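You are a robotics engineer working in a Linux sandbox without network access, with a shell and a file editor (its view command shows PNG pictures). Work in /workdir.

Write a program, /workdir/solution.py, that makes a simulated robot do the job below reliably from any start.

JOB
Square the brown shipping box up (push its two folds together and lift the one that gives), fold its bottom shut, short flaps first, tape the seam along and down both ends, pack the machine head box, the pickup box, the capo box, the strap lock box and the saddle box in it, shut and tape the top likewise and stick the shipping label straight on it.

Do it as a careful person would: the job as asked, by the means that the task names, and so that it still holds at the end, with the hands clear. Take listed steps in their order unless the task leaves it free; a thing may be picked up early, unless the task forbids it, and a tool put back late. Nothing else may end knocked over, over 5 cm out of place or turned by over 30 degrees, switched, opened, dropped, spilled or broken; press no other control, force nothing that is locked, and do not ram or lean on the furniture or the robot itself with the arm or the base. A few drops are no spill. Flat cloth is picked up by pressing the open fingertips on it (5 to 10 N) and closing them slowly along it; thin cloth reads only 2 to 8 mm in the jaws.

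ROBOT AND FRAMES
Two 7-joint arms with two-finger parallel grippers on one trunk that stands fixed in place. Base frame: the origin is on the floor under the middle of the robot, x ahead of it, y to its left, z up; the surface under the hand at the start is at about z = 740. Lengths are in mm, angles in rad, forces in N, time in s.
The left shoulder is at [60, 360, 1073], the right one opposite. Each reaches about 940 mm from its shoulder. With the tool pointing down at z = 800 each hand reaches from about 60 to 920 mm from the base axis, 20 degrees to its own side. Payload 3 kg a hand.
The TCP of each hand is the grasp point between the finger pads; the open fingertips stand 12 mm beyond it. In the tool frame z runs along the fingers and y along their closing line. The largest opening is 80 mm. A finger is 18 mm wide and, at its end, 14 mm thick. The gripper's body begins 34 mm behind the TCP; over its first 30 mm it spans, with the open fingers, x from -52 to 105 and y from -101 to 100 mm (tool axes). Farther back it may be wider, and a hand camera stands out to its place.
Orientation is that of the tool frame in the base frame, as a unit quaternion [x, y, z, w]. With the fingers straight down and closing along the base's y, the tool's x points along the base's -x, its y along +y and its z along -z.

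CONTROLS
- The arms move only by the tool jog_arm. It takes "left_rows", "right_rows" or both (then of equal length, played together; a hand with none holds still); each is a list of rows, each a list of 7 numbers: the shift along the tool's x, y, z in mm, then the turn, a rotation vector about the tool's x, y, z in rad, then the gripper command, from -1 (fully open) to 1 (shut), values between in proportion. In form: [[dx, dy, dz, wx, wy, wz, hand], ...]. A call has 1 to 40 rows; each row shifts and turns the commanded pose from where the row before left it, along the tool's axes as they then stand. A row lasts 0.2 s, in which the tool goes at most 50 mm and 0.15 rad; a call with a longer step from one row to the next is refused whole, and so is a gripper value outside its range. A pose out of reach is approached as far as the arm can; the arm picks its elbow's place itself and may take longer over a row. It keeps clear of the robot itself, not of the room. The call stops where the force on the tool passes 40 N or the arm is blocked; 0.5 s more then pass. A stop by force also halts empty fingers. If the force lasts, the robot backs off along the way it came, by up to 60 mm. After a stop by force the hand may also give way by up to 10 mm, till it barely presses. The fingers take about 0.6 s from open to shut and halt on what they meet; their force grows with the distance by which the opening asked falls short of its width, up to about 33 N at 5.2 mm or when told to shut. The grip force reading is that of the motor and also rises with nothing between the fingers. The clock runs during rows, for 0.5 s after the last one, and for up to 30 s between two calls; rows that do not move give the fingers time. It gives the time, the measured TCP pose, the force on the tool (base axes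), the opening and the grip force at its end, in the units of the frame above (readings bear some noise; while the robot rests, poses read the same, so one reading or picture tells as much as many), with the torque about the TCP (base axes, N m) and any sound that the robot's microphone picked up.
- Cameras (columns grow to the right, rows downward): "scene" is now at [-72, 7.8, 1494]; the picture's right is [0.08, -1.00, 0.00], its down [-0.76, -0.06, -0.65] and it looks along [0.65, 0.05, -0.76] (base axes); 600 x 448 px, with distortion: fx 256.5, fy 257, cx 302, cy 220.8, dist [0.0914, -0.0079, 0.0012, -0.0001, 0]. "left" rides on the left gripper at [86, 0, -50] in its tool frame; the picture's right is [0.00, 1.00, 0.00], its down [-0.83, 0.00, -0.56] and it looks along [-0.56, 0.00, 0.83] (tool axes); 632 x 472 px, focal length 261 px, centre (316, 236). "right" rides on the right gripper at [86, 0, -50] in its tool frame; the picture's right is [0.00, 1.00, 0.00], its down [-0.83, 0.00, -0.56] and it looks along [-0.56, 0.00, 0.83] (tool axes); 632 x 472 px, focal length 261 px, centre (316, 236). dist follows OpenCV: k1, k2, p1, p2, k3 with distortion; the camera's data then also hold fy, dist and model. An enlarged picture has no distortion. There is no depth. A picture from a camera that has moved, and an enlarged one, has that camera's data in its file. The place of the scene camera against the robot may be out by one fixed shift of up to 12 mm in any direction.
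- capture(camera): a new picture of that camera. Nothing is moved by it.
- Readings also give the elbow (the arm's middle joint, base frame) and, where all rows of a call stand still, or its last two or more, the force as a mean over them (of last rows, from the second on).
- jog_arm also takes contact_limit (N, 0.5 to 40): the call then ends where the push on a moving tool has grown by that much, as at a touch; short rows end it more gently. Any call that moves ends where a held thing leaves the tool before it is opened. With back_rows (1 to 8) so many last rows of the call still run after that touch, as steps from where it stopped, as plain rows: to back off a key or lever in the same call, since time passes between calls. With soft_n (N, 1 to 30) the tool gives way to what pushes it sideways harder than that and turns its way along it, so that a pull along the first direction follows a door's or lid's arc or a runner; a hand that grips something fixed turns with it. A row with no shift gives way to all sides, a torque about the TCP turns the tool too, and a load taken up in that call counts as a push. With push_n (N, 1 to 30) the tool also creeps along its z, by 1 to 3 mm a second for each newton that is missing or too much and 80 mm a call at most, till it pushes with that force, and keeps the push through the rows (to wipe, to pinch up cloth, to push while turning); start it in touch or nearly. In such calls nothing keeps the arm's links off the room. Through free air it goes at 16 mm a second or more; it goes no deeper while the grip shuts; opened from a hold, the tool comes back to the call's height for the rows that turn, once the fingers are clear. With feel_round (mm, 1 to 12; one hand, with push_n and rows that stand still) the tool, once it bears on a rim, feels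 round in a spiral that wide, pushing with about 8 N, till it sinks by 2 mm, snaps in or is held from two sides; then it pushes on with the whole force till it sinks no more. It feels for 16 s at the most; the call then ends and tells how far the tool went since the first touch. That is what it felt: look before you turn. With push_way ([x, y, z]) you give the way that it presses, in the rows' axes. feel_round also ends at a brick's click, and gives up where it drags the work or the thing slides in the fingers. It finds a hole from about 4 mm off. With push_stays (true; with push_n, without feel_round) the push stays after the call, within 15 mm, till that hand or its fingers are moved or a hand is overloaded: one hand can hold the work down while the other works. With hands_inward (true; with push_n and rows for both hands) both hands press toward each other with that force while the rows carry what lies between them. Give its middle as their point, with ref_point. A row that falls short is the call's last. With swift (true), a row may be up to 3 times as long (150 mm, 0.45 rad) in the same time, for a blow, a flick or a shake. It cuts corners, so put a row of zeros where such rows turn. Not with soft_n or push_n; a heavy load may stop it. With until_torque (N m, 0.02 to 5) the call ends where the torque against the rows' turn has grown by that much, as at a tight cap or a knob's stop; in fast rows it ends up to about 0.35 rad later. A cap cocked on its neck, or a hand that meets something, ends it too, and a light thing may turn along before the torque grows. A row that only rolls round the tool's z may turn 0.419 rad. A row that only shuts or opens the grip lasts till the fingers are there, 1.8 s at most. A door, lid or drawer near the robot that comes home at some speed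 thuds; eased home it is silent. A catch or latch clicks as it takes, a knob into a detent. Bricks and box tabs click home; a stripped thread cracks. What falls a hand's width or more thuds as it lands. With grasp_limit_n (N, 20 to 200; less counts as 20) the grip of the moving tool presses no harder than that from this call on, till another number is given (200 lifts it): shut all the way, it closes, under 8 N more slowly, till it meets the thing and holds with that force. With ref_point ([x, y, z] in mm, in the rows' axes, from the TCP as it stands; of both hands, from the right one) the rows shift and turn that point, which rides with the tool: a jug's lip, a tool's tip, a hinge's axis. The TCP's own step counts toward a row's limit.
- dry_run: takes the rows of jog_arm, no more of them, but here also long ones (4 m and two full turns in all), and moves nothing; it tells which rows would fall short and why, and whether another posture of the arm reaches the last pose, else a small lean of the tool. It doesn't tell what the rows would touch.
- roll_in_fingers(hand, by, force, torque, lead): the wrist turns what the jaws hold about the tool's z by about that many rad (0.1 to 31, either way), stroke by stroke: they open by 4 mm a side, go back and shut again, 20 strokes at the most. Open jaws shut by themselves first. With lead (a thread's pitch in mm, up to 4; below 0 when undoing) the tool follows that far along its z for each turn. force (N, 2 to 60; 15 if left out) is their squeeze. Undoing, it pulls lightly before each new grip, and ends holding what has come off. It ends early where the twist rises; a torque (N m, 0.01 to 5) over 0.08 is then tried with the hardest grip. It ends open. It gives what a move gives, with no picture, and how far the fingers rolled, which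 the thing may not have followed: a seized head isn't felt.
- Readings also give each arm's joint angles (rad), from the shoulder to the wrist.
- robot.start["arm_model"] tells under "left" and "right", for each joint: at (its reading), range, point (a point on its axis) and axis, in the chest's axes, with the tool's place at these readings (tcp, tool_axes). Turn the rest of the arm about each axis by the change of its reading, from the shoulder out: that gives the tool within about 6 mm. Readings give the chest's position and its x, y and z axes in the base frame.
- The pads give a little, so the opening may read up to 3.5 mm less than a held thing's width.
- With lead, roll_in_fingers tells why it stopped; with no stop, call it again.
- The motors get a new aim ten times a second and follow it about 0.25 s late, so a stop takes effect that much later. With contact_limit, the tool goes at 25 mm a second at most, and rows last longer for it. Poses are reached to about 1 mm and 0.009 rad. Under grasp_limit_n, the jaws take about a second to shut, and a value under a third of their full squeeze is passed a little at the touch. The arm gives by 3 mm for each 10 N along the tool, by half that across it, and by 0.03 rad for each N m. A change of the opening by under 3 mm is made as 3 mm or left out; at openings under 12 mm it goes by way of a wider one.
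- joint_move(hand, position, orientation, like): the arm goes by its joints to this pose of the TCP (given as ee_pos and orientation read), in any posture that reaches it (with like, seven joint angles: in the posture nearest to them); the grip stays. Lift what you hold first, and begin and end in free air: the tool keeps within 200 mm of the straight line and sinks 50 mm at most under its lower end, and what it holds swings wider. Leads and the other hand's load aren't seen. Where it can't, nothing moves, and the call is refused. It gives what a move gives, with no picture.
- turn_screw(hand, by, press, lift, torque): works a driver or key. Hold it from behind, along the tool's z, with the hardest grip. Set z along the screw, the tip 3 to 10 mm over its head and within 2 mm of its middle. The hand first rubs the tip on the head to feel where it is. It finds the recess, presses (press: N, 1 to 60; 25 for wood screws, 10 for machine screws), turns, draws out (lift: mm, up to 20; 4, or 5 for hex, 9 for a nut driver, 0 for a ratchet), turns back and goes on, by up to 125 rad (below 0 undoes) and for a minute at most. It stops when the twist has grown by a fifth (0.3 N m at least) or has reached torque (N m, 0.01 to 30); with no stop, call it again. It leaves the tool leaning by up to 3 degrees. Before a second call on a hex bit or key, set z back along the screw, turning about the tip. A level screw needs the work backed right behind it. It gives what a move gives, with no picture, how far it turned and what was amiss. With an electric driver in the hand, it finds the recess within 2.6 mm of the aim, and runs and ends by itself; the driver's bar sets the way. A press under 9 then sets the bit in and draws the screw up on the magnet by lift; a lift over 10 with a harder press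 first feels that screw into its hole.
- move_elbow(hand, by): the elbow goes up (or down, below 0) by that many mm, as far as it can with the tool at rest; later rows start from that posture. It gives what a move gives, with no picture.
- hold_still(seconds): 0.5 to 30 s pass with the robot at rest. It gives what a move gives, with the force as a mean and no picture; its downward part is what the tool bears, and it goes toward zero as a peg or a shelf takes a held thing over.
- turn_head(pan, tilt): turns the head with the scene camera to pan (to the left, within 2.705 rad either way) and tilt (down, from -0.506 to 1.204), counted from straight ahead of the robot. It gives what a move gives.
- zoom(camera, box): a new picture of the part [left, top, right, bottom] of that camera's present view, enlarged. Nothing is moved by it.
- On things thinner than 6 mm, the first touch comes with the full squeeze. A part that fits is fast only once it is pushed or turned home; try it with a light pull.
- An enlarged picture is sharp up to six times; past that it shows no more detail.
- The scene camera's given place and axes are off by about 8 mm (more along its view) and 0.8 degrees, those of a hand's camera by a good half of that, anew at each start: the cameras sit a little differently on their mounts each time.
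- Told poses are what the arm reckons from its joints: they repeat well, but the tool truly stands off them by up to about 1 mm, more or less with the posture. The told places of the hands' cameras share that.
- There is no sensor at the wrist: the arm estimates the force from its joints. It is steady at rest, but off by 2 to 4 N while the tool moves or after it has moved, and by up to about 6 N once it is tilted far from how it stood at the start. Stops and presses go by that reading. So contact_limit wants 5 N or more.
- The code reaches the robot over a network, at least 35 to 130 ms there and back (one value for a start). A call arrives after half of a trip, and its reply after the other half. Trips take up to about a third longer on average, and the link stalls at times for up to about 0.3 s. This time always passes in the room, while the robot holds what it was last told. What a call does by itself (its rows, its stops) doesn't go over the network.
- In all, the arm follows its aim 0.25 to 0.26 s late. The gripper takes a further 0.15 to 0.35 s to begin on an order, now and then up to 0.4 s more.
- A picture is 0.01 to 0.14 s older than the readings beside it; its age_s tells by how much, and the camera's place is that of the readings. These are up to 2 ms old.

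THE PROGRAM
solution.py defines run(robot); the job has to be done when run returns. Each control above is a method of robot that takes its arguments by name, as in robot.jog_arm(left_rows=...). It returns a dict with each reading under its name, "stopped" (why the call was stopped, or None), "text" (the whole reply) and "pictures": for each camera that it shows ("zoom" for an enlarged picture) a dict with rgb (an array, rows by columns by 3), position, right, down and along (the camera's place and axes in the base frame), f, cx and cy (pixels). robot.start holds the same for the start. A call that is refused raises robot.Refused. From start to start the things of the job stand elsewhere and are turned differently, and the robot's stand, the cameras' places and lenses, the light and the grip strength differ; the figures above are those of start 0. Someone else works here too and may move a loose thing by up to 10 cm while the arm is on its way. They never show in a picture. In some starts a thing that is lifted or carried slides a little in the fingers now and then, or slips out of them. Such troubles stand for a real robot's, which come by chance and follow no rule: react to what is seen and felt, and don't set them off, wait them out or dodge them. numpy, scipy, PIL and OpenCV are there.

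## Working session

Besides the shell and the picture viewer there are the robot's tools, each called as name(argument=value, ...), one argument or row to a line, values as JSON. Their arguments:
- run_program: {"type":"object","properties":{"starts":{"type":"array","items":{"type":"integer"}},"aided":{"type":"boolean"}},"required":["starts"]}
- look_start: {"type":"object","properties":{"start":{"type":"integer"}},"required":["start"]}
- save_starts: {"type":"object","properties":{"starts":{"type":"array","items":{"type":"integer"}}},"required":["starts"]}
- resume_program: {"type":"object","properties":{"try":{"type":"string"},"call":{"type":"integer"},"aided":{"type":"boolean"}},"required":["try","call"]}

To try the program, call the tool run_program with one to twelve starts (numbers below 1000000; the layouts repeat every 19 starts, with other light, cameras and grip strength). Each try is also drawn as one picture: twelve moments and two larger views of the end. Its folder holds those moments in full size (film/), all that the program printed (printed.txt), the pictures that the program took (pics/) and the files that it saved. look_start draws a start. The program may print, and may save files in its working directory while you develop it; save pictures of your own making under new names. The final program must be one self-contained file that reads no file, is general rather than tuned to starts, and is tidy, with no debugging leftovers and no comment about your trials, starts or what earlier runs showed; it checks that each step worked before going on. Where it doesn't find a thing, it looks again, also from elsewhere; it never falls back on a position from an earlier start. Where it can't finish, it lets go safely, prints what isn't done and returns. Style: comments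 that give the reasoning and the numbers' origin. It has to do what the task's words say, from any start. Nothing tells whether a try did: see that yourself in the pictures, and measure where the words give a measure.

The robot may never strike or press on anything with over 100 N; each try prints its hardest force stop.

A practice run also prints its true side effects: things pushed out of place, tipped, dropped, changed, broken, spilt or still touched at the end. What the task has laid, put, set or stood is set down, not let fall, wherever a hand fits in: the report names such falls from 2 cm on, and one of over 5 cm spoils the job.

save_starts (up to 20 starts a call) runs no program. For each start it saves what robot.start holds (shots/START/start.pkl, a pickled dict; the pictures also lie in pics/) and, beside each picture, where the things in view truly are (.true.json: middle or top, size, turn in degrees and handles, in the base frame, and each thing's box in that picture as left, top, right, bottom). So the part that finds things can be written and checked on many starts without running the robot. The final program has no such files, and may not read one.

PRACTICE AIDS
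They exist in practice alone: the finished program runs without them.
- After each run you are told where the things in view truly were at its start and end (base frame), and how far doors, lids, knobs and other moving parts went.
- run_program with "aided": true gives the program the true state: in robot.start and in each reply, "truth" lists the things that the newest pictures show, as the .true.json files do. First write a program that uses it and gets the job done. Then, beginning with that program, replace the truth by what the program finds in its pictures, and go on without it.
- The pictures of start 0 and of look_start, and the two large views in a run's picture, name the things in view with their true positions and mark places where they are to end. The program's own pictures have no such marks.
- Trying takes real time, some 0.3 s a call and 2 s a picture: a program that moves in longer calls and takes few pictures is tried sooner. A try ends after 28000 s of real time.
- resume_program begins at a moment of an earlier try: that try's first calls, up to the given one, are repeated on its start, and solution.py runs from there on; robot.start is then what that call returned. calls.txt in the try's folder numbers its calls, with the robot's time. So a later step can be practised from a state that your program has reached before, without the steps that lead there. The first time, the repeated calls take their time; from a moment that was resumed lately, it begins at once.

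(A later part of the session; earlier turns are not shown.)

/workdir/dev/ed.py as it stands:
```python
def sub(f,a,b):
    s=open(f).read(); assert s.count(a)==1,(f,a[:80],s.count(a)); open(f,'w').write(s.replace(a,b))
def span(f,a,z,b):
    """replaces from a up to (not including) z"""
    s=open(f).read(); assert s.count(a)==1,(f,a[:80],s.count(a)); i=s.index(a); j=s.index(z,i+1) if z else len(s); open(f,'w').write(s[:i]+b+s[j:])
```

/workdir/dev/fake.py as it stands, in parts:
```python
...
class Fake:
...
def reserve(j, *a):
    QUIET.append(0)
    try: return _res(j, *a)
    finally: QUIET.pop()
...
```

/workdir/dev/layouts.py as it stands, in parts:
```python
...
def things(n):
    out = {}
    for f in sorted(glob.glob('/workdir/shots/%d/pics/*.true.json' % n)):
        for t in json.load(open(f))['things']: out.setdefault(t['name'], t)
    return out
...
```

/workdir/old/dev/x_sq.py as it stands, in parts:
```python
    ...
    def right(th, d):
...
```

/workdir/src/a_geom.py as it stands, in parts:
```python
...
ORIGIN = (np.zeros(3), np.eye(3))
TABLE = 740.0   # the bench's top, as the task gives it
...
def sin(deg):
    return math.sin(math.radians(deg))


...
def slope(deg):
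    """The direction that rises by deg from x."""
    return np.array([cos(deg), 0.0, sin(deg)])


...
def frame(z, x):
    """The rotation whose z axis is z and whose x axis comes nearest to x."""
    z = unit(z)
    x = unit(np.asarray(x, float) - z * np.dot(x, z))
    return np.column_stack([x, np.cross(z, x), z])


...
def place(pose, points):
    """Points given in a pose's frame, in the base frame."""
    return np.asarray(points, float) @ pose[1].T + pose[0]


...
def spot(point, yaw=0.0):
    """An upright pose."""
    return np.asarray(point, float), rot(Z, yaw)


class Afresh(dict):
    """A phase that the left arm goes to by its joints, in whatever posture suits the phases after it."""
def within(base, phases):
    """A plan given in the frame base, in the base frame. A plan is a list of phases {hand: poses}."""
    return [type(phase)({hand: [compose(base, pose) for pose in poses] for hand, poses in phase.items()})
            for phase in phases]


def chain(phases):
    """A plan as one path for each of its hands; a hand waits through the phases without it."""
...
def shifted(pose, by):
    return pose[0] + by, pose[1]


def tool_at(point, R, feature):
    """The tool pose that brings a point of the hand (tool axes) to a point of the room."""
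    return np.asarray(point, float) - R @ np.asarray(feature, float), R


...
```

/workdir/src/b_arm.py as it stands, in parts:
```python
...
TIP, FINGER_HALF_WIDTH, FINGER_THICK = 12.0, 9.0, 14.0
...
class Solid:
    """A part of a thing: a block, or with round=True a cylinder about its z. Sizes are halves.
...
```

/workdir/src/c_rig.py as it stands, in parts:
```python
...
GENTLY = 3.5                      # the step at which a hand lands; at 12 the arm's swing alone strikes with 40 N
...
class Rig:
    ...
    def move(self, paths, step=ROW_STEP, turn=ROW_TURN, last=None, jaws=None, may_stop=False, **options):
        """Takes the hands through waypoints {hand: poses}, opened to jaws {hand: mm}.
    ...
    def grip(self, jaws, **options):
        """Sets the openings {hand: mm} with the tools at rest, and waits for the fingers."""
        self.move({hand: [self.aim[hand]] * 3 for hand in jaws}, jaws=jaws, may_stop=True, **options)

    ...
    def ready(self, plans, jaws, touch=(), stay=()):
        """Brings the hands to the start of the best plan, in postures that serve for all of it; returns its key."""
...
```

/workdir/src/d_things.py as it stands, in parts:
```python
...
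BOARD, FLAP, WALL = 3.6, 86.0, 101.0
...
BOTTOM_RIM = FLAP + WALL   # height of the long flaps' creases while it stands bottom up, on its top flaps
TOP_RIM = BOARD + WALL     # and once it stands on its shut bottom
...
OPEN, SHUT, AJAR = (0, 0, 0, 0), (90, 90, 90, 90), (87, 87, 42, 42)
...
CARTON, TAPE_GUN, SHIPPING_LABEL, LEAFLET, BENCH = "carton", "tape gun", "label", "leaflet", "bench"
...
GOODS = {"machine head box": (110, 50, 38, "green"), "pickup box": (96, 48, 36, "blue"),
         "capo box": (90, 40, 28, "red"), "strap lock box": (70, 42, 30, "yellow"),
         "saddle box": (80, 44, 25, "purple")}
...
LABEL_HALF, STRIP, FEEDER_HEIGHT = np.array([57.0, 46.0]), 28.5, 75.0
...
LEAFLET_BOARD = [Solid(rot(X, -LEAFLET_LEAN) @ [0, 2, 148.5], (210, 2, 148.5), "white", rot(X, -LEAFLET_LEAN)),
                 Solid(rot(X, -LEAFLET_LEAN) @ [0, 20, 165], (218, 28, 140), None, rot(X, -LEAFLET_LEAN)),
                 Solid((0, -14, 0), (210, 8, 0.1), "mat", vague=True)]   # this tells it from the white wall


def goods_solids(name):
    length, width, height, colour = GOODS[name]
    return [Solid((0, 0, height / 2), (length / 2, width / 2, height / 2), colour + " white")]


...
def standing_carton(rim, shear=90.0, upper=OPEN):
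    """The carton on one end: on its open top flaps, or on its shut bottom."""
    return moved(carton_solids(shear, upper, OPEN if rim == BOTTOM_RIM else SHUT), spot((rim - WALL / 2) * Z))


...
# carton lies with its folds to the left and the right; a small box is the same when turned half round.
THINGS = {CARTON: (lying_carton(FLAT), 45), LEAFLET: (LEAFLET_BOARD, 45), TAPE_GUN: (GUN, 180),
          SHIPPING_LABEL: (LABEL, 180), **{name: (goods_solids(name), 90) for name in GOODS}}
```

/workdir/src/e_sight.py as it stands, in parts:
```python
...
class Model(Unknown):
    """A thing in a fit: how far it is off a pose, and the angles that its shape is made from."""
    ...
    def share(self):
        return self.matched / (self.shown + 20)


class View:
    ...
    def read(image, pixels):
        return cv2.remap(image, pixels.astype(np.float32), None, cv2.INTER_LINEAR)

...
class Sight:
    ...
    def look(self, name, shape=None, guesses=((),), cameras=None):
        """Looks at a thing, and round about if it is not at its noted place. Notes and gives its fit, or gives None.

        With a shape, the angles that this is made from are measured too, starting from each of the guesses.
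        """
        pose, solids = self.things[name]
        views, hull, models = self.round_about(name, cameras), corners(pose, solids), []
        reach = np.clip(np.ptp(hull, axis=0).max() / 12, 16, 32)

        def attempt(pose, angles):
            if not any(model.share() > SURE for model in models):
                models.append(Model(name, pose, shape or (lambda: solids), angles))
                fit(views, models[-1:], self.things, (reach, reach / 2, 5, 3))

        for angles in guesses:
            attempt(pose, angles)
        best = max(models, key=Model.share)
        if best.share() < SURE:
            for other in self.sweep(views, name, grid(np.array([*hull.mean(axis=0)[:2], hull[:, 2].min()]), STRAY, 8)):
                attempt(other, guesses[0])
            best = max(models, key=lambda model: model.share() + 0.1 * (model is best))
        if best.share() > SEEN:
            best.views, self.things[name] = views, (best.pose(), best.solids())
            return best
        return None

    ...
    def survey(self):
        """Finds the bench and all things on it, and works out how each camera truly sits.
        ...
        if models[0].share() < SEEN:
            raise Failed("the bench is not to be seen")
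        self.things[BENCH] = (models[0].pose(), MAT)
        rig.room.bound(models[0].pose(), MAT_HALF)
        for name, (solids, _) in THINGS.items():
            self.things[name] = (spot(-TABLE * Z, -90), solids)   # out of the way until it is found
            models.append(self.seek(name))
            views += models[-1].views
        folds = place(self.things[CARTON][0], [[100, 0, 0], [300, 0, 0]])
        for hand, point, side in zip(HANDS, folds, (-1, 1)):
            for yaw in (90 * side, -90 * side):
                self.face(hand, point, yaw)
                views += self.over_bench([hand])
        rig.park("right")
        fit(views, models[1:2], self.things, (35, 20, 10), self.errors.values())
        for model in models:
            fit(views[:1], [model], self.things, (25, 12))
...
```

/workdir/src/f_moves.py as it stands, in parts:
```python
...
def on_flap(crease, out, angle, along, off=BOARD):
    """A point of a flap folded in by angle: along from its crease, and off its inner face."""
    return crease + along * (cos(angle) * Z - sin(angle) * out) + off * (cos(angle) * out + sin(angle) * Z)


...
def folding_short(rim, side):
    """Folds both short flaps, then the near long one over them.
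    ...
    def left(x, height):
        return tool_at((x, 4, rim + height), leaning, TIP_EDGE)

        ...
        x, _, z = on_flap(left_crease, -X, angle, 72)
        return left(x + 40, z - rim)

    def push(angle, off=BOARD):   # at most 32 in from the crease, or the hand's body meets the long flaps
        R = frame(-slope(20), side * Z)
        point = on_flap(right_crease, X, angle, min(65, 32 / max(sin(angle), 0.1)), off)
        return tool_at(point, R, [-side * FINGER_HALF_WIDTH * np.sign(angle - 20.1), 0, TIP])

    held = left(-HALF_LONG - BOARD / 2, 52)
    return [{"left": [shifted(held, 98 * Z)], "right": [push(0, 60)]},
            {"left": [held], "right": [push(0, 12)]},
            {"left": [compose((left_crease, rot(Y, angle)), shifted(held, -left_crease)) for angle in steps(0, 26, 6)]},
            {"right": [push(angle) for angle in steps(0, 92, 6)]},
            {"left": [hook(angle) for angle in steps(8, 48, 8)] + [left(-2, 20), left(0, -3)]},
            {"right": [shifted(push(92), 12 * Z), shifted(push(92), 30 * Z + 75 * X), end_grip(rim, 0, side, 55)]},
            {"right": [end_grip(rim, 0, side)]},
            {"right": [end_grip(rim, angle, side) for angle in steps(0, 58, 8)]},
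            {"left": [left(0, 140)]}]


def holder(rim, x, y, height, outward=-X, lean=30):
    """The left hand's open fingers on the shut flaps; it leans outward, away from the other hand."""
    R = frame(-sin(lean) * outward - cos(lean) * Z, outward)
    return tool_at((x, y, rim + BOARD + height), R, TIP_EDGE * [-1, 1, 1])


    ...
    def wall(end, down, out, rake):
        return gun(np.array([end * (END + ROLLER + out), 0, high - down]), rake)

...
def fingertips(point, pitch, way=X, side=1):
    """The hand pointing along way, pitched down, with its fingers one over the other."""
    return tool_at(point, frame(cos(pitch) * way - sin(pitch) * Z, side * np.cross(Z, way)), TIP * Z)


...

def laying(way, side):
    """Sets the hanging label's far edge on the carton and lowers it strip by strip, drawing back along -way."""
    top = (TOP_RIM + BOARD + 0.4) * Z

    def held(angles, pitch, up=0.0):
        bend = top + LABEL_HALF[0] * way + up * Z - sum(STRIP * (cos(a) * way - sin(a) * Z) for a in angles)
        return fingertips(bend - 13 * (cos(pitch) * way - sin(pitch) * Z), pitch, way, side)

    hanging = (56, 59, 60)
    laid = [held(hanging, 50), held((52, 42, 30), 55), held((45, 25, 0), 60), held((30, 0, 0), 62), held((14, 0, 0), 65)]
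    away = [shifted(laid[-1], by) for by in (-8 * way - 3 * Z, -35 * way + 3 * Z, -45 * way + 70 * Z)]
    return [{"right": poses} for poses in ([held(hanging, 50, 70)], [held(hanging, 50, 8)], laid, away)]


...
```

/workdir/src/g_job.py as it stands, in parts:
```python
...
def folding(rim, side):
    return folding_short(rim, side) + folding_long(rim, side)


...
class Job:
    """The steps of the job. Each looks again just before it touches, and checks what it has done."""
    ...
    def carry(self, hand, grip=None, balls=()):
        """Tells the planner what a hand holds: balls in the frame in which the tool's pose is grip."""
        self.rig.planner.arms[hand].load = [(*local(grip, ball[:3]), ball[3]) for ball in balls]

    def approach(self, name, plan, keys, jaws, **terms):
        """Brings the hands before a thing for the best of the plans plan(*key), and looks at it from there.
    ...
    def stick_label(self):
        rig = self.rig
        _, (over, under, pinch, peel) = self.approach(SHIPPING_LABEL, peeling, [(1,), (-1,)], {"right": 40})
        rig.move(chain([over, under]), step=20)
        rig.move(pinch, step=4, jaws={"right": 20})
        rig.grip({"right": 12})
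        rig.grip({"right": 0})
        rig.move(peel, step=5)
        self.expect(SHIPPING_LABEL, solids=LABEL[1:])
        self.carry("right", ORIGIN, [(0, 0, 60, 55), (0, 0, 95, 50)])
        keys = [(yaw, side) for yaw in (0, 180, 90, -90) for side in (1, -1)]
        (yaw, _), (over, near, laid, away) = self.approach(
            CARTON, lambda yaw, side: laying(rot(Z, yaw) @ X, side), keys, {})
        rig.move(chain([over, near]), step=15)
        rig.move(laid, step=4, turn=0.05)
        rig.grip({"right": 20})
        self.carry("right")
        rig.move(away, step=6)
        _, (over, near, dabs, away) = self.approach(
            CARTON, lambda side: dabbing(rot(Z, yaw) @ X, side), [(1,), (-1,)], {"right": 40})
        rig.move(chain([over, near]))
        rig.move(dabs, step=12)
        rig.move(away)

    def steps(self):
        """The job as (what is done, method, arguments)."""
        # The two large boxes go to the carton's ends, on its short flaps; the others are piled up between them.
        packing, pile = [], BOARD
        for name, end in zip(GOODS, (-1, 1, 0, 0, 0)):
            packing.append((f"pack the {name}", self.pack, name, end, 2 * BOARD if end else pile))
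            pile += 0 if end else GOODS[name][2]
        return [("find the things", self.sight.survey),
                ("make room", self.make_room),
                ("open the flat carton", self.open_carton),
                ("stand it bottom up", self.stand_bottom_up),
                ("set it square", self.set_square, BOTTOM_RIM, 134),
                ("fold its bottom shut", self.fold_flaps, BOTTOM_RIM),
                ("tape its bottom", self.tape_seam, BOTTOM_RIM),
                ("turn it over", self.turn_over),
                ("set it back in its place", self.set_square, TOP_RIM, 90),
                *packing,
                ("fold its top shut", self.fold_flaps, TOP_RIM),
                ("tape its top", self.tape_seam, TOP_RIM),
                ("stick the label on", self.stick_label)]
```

View /tmp/m.png

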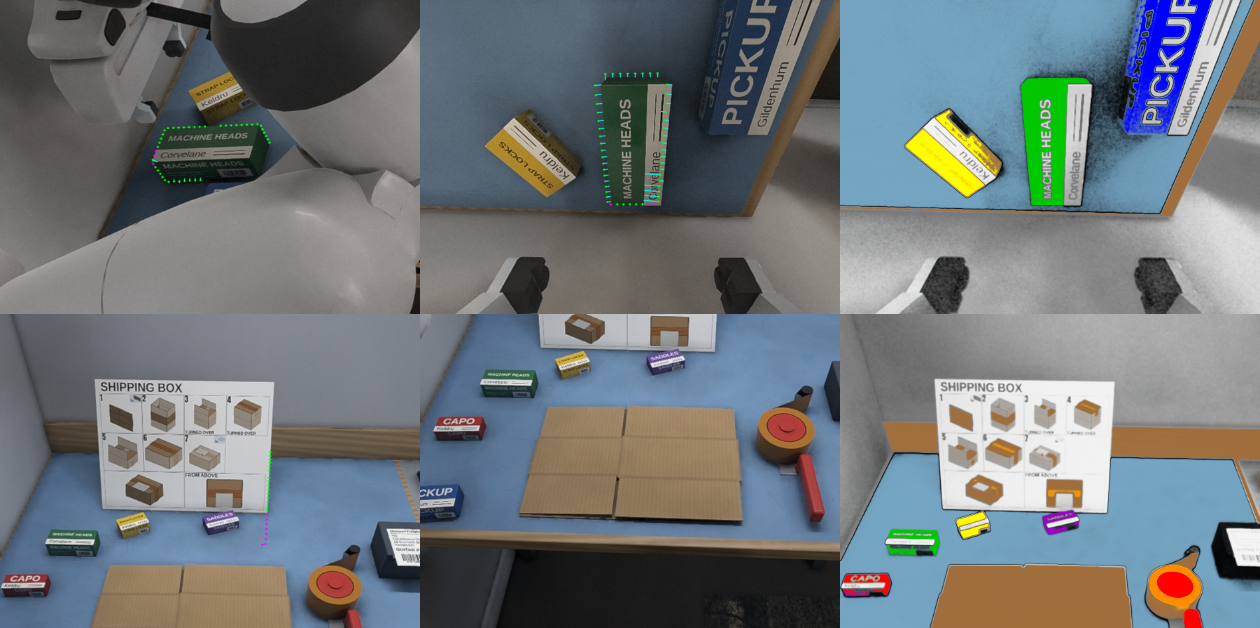

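```bash
cd /workdir
PYTHONPATH=dev python3 - <<'E'
from ed import *
sub('src/d_things.py', 'colour + " white")]', 'colour + " white grey")]   # white in shadow is grey')
span('src/d_things.py', '                 Solid((0, -14, 0), (210, 8, 0.1), "mat", vague=True)]', '\n\n\ndef goods_solids', '''                 # The mat before it and beside it tells it from the white wall.
                 Solid((0, -14, 0), (210, 8, 0.1), "mat", vague=True),
                 *[Solid((x, 40, 0), (10, 40, 0.1), "mat", vague=True) for x in (-245, 245)]]''')
sub('src/d_things.py', 'LEAFLET: (LEAFLET_BOARD, 45)', 'LEAFLET: (LEAFLET_BOARD, 22)')
sub('src/e_sight.py', '''            best = max(models, key=lambda model: model.share() + 0.1 * (model is best))
''', '''            # A thing only counts as moved on a clear sight of it: an arm may just hide its noted place.
            best = max([best] + [model for model in models if model.share() > best.share() + 0.1
                                 and model.share() > 0.6 and model.matched > 150], key=Model.share)
''')
sub('src/e_sight.py', "[[100, 0, 0], [300, 0, 0]]", "[[30, 0, 0], [370, 0, 0]]")
span('src/f_moves.py', '    def push(angle, off=BOARD):', '    held = left(', '''    def push(angle, off=BOARD):
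        # The fingertips only have friction when about square to the flap. They push high up on it, but at
        # most 32 in from the crease, or the hand's body meets the long flaps.
        R = frame(-slope(np.clip(angle, 6, 20)), side * Z)
        along = min(np.interp(angle, [12, 20], [68, 77]), 32 / max(sin(angle), 0.1))
        edge = np.interp(angle, [5, 6, 20, 21], [1, 0, 0, -1])
        return tool_at(on_flap(right_crease, X, angle, along, off), R, [side * FINGER_HALF_WIDTH * edge, 0, TIP])

''')
sub('src/f_moves.py', "for angle in steps(0, 26, 6)]},", "for angle in steps(0, 34, 6)]},")
E
sed -n '/^def folding_short/,/^def holder/p' src/f_moves.py | head -40; cat > /tmp/c.py <<'E'
sys.argv=['x']; __name__='m'
exec(open('/workdir/dev/fake.py').read())
def setup(n, rim, pose=None):
    robot = Fake(n); job = Job(robot); job.sight.survey()
    for k in GOODS: del job.things[k]
    job.things[CARTON] = (pose or spot((515, 45, TABLE), -46), standing_carton(rim)); return job
E
python3 - <<'E'
import sys
exec(open('/tmp/c.py').read())
job = setup(6, BOTTOM_RIM)
for p, h in (((515,45),-46), ((491,69),-43), ((587,69),-53), ((587,45),-53),((467,93),-40)):
  for rim in (BOTTOM_RIM, TOP_RIM):
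    job.things[CARTON] = (spot((*p, TABLE), h), standing_carton(rim)); g = job.things.pop(TAPE_GUN, None)
    print(p, rim, ['%.2f' % job.reserve(CARTON, [folding(rim, s)], {"left": 50, "right": 0}) for s in (-1, 1)])
E
```

```text
def folding_short(rim, side):
    """Folds both short flaps, then the near long one over them.

    The carton is too light to stand against a crease, so one hand always holds it: the left grips its
    flap while the right folds the other, whose body then stands before the long flaps' ends as a stop.
    The left flap is first bent a little way in: between the long flaps it keeps the walls from racking.
    """
    left_crease, right_crease = (np.array([end * HALF_LONG, 0, rim - BOARD]) for end in (-1, 1))
    # At this lean the left hand fits between the upright long flaps and leaves the near one room to fold.
    leaning = frame(-sin(24) * Y - cos(24) * Z, -Y)

    def left(x, height):
        return tool_at((x, 4, rim + height), leaning, TIP_EDGE)

    def hook(angle):   # with the inner face of one open finger
        x, _, z = on_flap(left_crease, -X, angle, 72)
        return left(x + 40, z - rim)

    def push(angle, off=BOARD):
        # The fingertips only have friction when about square to the flap. They push high up on it, but at
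        # most 32 in from the crease, or the hand's body meets the long flaps.
        R = frame(-slope(np.clip(angle, 6, 20)), side * Z)
        along = min(np.interp(angle, [12, 20], [68, 77]), 32 / max(sin(angle), 0.1))
        edge = np.interp(angle, [5, 6, 20, 21], [1, 0, 0, -1])
        return tool_at(on_flap(right_crease, X, angle, along, off), R, [side * FINGER_HALF_WIDTH * edge, 0, TIP])

    held = left(-HALF_LONG - BOARD / 2, 52)
    return [{"left": [shifted(held, 98 * Z)], "right": [push(0, 60)]},
            {"left": [held], "right": [push(0, 12)]},
            {"left": [compose((left_crease, rot(Y, angle)), shifted(held, -left_crease)) for angle in steps(0, 34, 6)]},
            {"right": [push(angle) for angle in steps(0, 92, 6)]},
            {"left": [hook(angle) for angle in steps(8, 48, 8)] + [left(-2, 20), left(0, -3)]},
            {"right": [shifted(push(92), 12 * Z), shifted(push(92), 30 * Z + 75 * X), end_grip(rim, 0, side, 55)]},
            {"right": [end_grip(rim, 0, side)]},
            {"right": [end_grip(rim, angle, side) for angle in steps(0, 58, 8)]},
            {"left": [left(0, 140)]}]


def holder(rim, x, y, height, outward=-X, lean=30):
(515, 45) 187.0 ['0.49', '0.49']
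(515, 45) 104.6 ['0.49', '0.49']
(491, 69) 187.0 ['0.49', '0.49']
(491, 69) 104.6 ['0.49', '0.49']
(587, 69) 187.0 ['0.49', '-0.10']
(587, 69) 104.6 ['0.12', '-0.34']
(587, 45) 187.0 ['0.49', '0.23']
(587, 45) 104.6 ['0.39', '0.08']
(467, 93) 187.0 ['0.49', '0.49']
(467, 93) 104.6 ['0.49', '0.49']
```

```bash
cd /workdir; PYTHONPATH=dev python3 - <<'E'
from ed import *
span('src/f_moves.py', '        along = min(np.interp(angle, [12, 20]', '\n    held = left(', '''        point = on_flap(right_crease, X, angle, min(80, 32 / max(sin(angle), 0.1)), off)
        return tool_at(point, R, [-side * FINGER_HALF_WIDTH, 0, TIP])
''')
E
python3 - <<'E'
import sys
exec(open('/tmp/c.py').read())
pl = folding_short(BOTTOM_RIM, -1)
pts = np.array([(x,y,z) for x in (-19,19) for y in (-100,100) for z in steps(-34,-100,5)])
for pose in pl[2]['left']:
    P = place(pose, pts); d = np.hypot(P[:,0]-115, P[:,2]-(BOTTOM_RIM-BOARD)); print('%.0f' % d.min(), P[d.argmin()]-[0,0,BOTTOM_RIM], 'lowest', (P[:,2]-BOTTOM_RIM).min().round())
# label: reach of the left hand's press for the two ways
job = setup(6, TOP_RIM)
for p, h in (((515,45),-46), ((491,69),-43), ((587,69),-53), ((587,45),-53),((467,93),-40)):
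    job.things[CARTON] = (spot((*p, TABLE), h), standing_carton(TOP_RIM, upper=SHUT)); out=[]
    for way in (-X, X):
      for side in (1,-1):
        lay = within(spot(-30*Y), laying(way, side)); r=['%.1f' % job.reserve(CARTON, [lay], {'right':0})]
        for outward, lean in ((way,45),(way,55),(Y,45),(Y,55)):
            hold = [holder(TOP_RIM, *(43*way-30*Y)[:2], z, outward, lean) for z in (60,10,-4)]
            plan = lay[:3] + [Afresh(left=hold[:1]), {'left': hold[1:]}] + lay[3:]
            r.append('%.1f' % job.reserve(CARTON, [plan], {'right':0,'left':50}))
        out.append('/'.join(r))
    print(p, out)
E
```

```text
162 [-16.8  31.8  90. ] lowest 90.0
149 [-8.  31.8 79.8] lowest 80.0
136 [-0.3 31.8 68.8] lowest 69.0
125 [ 6.3 31.8 57.2] lowest 57.0
114 [11.7 31.8 44.9] lowest 45.0
104 [23.2 -2.9 45.7] lowest 32.0
92 [38.  47.2 47.6] lowest 19.0
(515, 45) ['1.5/0.1/0.2/-9.0/-9.0', '1.5/0.1/0.2/-9.0/-9.0', '1.5/-9.0/-9.0/-9.0/-9.0', '1.5/-9.0/-9.0/-9.0/-9.0']
(491, 69) ['1.5/0.1/-0.3/-9.0/-9.0', '1.5/0.1/-0.3/-9.0/-9.0', '1.5/-9.0/-9.0/-9.0/-9.0', '1.5/-9.0/-9.0/-9.0/-9.0']
(587, 69) ['1.5/0.1/1.0/-9.0/-9.0', '1.5/0.1/1.0/-9.0/-9.0', '1.5/-9.0/-9.0/-9.0/-9.0', '1.5/-9.0/-9.0/-9.0/-9.0']
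(587, 45) ['1.5/0.1/1.0/-9.0/-9.0', '1.5/0.1/1.0/-9.0/-9.0', '1.5/-9.0/-9.0/-9.0/-9.0', '1.5/-9.0/-9.0/-9.0/-9.0']
(467, 93) ['1.5/0.1/-9.0/-9.0/-9.0', '1.5/0.1/-9.0/-9.0/-9.0', '1.4/-0.4/-9.0/-9.0/-9.0', '1.4/-0.3/-9.0/-9.0/-9.0']
```

```bash
cd /workdir; PYTHONPATH=dev python3 - <<'E'
from ed import *
sub('src/f_moves.py', "steps(0, 34, 6)]},", "steps(0, 33, 6)]},")
sub('src/f_moves.py', "    The left flap is first bent a little way in: between the long flaps it keeps the walls from racking.\n",
    "    The left flap is first bent in, as far as the other can pass the hand: between the long flaps it keeps\n    the walls from racking under the push.\n")
s = open('src/f_moves.py').read()
s = s[:s.index('def laying(')] + '''# As on the leaflet, the label lies lengthwise on the near flap; here it keeps 13 from the edge.
LABEL_PLACE = np.array([0, -30, TOP_RIM + BOARD])


def laying(side, lean):
    """Sets the hanging label's far edge on the carton and lowers it strip by strip, drawing back to the right.

    Its glue holds on to the lower finger, so the left hand pins the far strip before the right one leaves.
    """
    def held(angles, pitch, up=0.0):
        bend = LABEL_PLACE - LABEL_HALF[0] * X + (0.4 + up) * Z + sum(STRIP * slope(a) for a in angles)
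        return fingertips(bend + 13 * slope(pitch), pitch, -X, side)

    def pin(height):
        return holder(TOP_RIM, -46, LABEL_PLACE[1], height, lean=lean)

    hanging = (56, 59, 60)
    laid = [held(hanging, 50), held((52, 42, 30), 55), held((45, 25, 0), 60), held((30, 0, 0), 62), held((14, 0, 0), 65)]
    away = [shifted(laid[-1], by) for by in (8 * X - 3 * Z, 35 * X + 3 * Z, 60 * X + 70 * Z)]
    return [{"right": [held(hanging, 50, 70)]}, {"right": [held(hanging, 50, 8)]}, {"right": laid},
            Afresh(left=[shifted(pin(50), -25 * X)]), {"left": [pin(10), pin(-5)]}, {"right": away}, {"left": [pin(70)]}]


def dabbing(side):
    """Presses each strip of the label down with the open fingertips."""
    def at(strip, up):
        return tool_at(LABEL_PLACE + strip * STRIP * X + up * Z, frame(-Z, side * X), TIP * Z)

    dabs = [at(strip, up) for strip in (-1.5, -0.5, 0.5, 1.5) for up in (8, -3, -3, -3, 8)]
    return [{"right": [at(-1.5, 70)]}, {"right": dabs[:1]}, {"right": dabs}, {"right": [at(1.5, 70)]}]
'''
open('src/f_moves.py', 'w').write(s)
span('src/g_job.py', '        keys = [(yaw, side) for yaw in (0, 180, 90, -90)', '    def steps(self):', '''        keys = [(side, lean) for lean in (50, 45, 55) for side in (1, -1)]
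        _, (over, near, laid, *rest) = self.approach(CARTON, laying, keys, {"left": 50})
        rig.move(chain([over, near]), step=15)
        rig.move(laid, step=4, turn=0.05)
        self.carry("right")
        rig.ready({0: rest}, {"left": 50}, [CARTON], stay=["right"])
        _, pin, leave, away = rest
        rig.move(pin, step=15, last=GENTLY)
        rig.grip({"right": 20})
        rig.move(leave, step=6)
        rig.move(away, step=20)
        _, (over, near, dabs, away) = self.approach(CARTON, dabbing, [(1,), (-1,)], {"right": 40})
        rig.move(chain([over, near]))
        rig.move(dabs, step=12)
        rig.move(away)

''')
E
cat > /tmp/d.py <<'E'
import sys
exec(open('/tmp/c.py').read())
job = setup(6, TOP_RIM)
for p, h in (((515,45),-46), ((491,69),-43), ((587,69),-53), ((587,45),-53),((467,93),-40)):
    job.things[CARTON] = (spot((*p, TABLE), h), standing_carton(TOP_RIM, upper=SHUT))
    r = ['%.1f' % job.reserve(CARTON, [laying(s, l)], {'right':0,'left':50}) for l in (50,45,55) for s in (1,-1)]
    job.carry("right", ORIGIN, [(0, 0, 60, 55), (0, 0, 95, 50)])
    print(p, r, ['%.1f' % job.reserve(CARTON, [laying(s, l)], {'right':0,'left':50}) for l in (50,45,55) for s in (1,-1)]); job.carry('right')
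E
python3 /tmp/d.py
```

```text
(515, 45) ['1.2', '1.2', '0.7', '0.7', '0.2', '0.2'] ['-9.0', '-9.0', '-9.0', '-9.0', '-9.0', '-9.0']
(491, 69) ['0.8', '0.8', '0.7', '0.7', '-0.4', '-0.4'] ['-9.0', '-9.0', '-9.0', '-9.0', '-9.0', '-9.0']
(587, 69) ['1.2', '1.2', '0.7', '0.7', '1.5', '1.5'] ['-9.0', '-9.0', '-9.0', '-9.0', '-9.0', '-9.0']
(587, 45) ['1.2', '1.2', '0.7', '0.7', '1.5', '1.5'] ['-9.0', '-9.0', '-9.0', '-9.0', '-9.0', '-9.0']
(467, 93) ['0.3', '0.3', '0.7', '0.7', '-9.0', '-9.0'] ['-9.0', '-9.0', '-9.0', '-9.0', '-9.0', '-9.0']
```

```bash
cd /workdir; wc -l src/*; cat mk.sh; ls dev; ls runs | tail -12
```

```text
   155 src/a_geom.py
   362 src/b_arm.py
   173 src/c_rig.py
    97 src/d_things.py
   424 src/e_sight.py
   343 src/f_moves.py
   457 src/g_job.py
     6 src/h_run.py
  2017 total
#!/bin/bash
# ./mk.sh 'python lines' : development build with the harness;  ./mk.sh final : the plain program
cd /workdir
if [ "$1" == final ]; then cat src/*.py > solution.py; else (cat src/*.py dev/world.py dev/truth.py; for a in "$@"; do if [ -f "$a" ]; then cat "$a"; else echo "$a"; fi; done) > solution.py; fi
python3 -m py_compile solution.py; date
data.py
ed.py
faces.py
fake.py
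hand.py
last.sh
layout_truth.json
layouts.py
looks.py
mont.py
ortho.py
pics.py
smoke.py
study.py
survey_rec.py
tape_base.py
truth.py
vis.py
world.py
079_start43
079_start45
079_start50
080_start44
080_start46
080_start48
080_start52
081_start44
081_start46
081_start48
081_start52
082_start48
```

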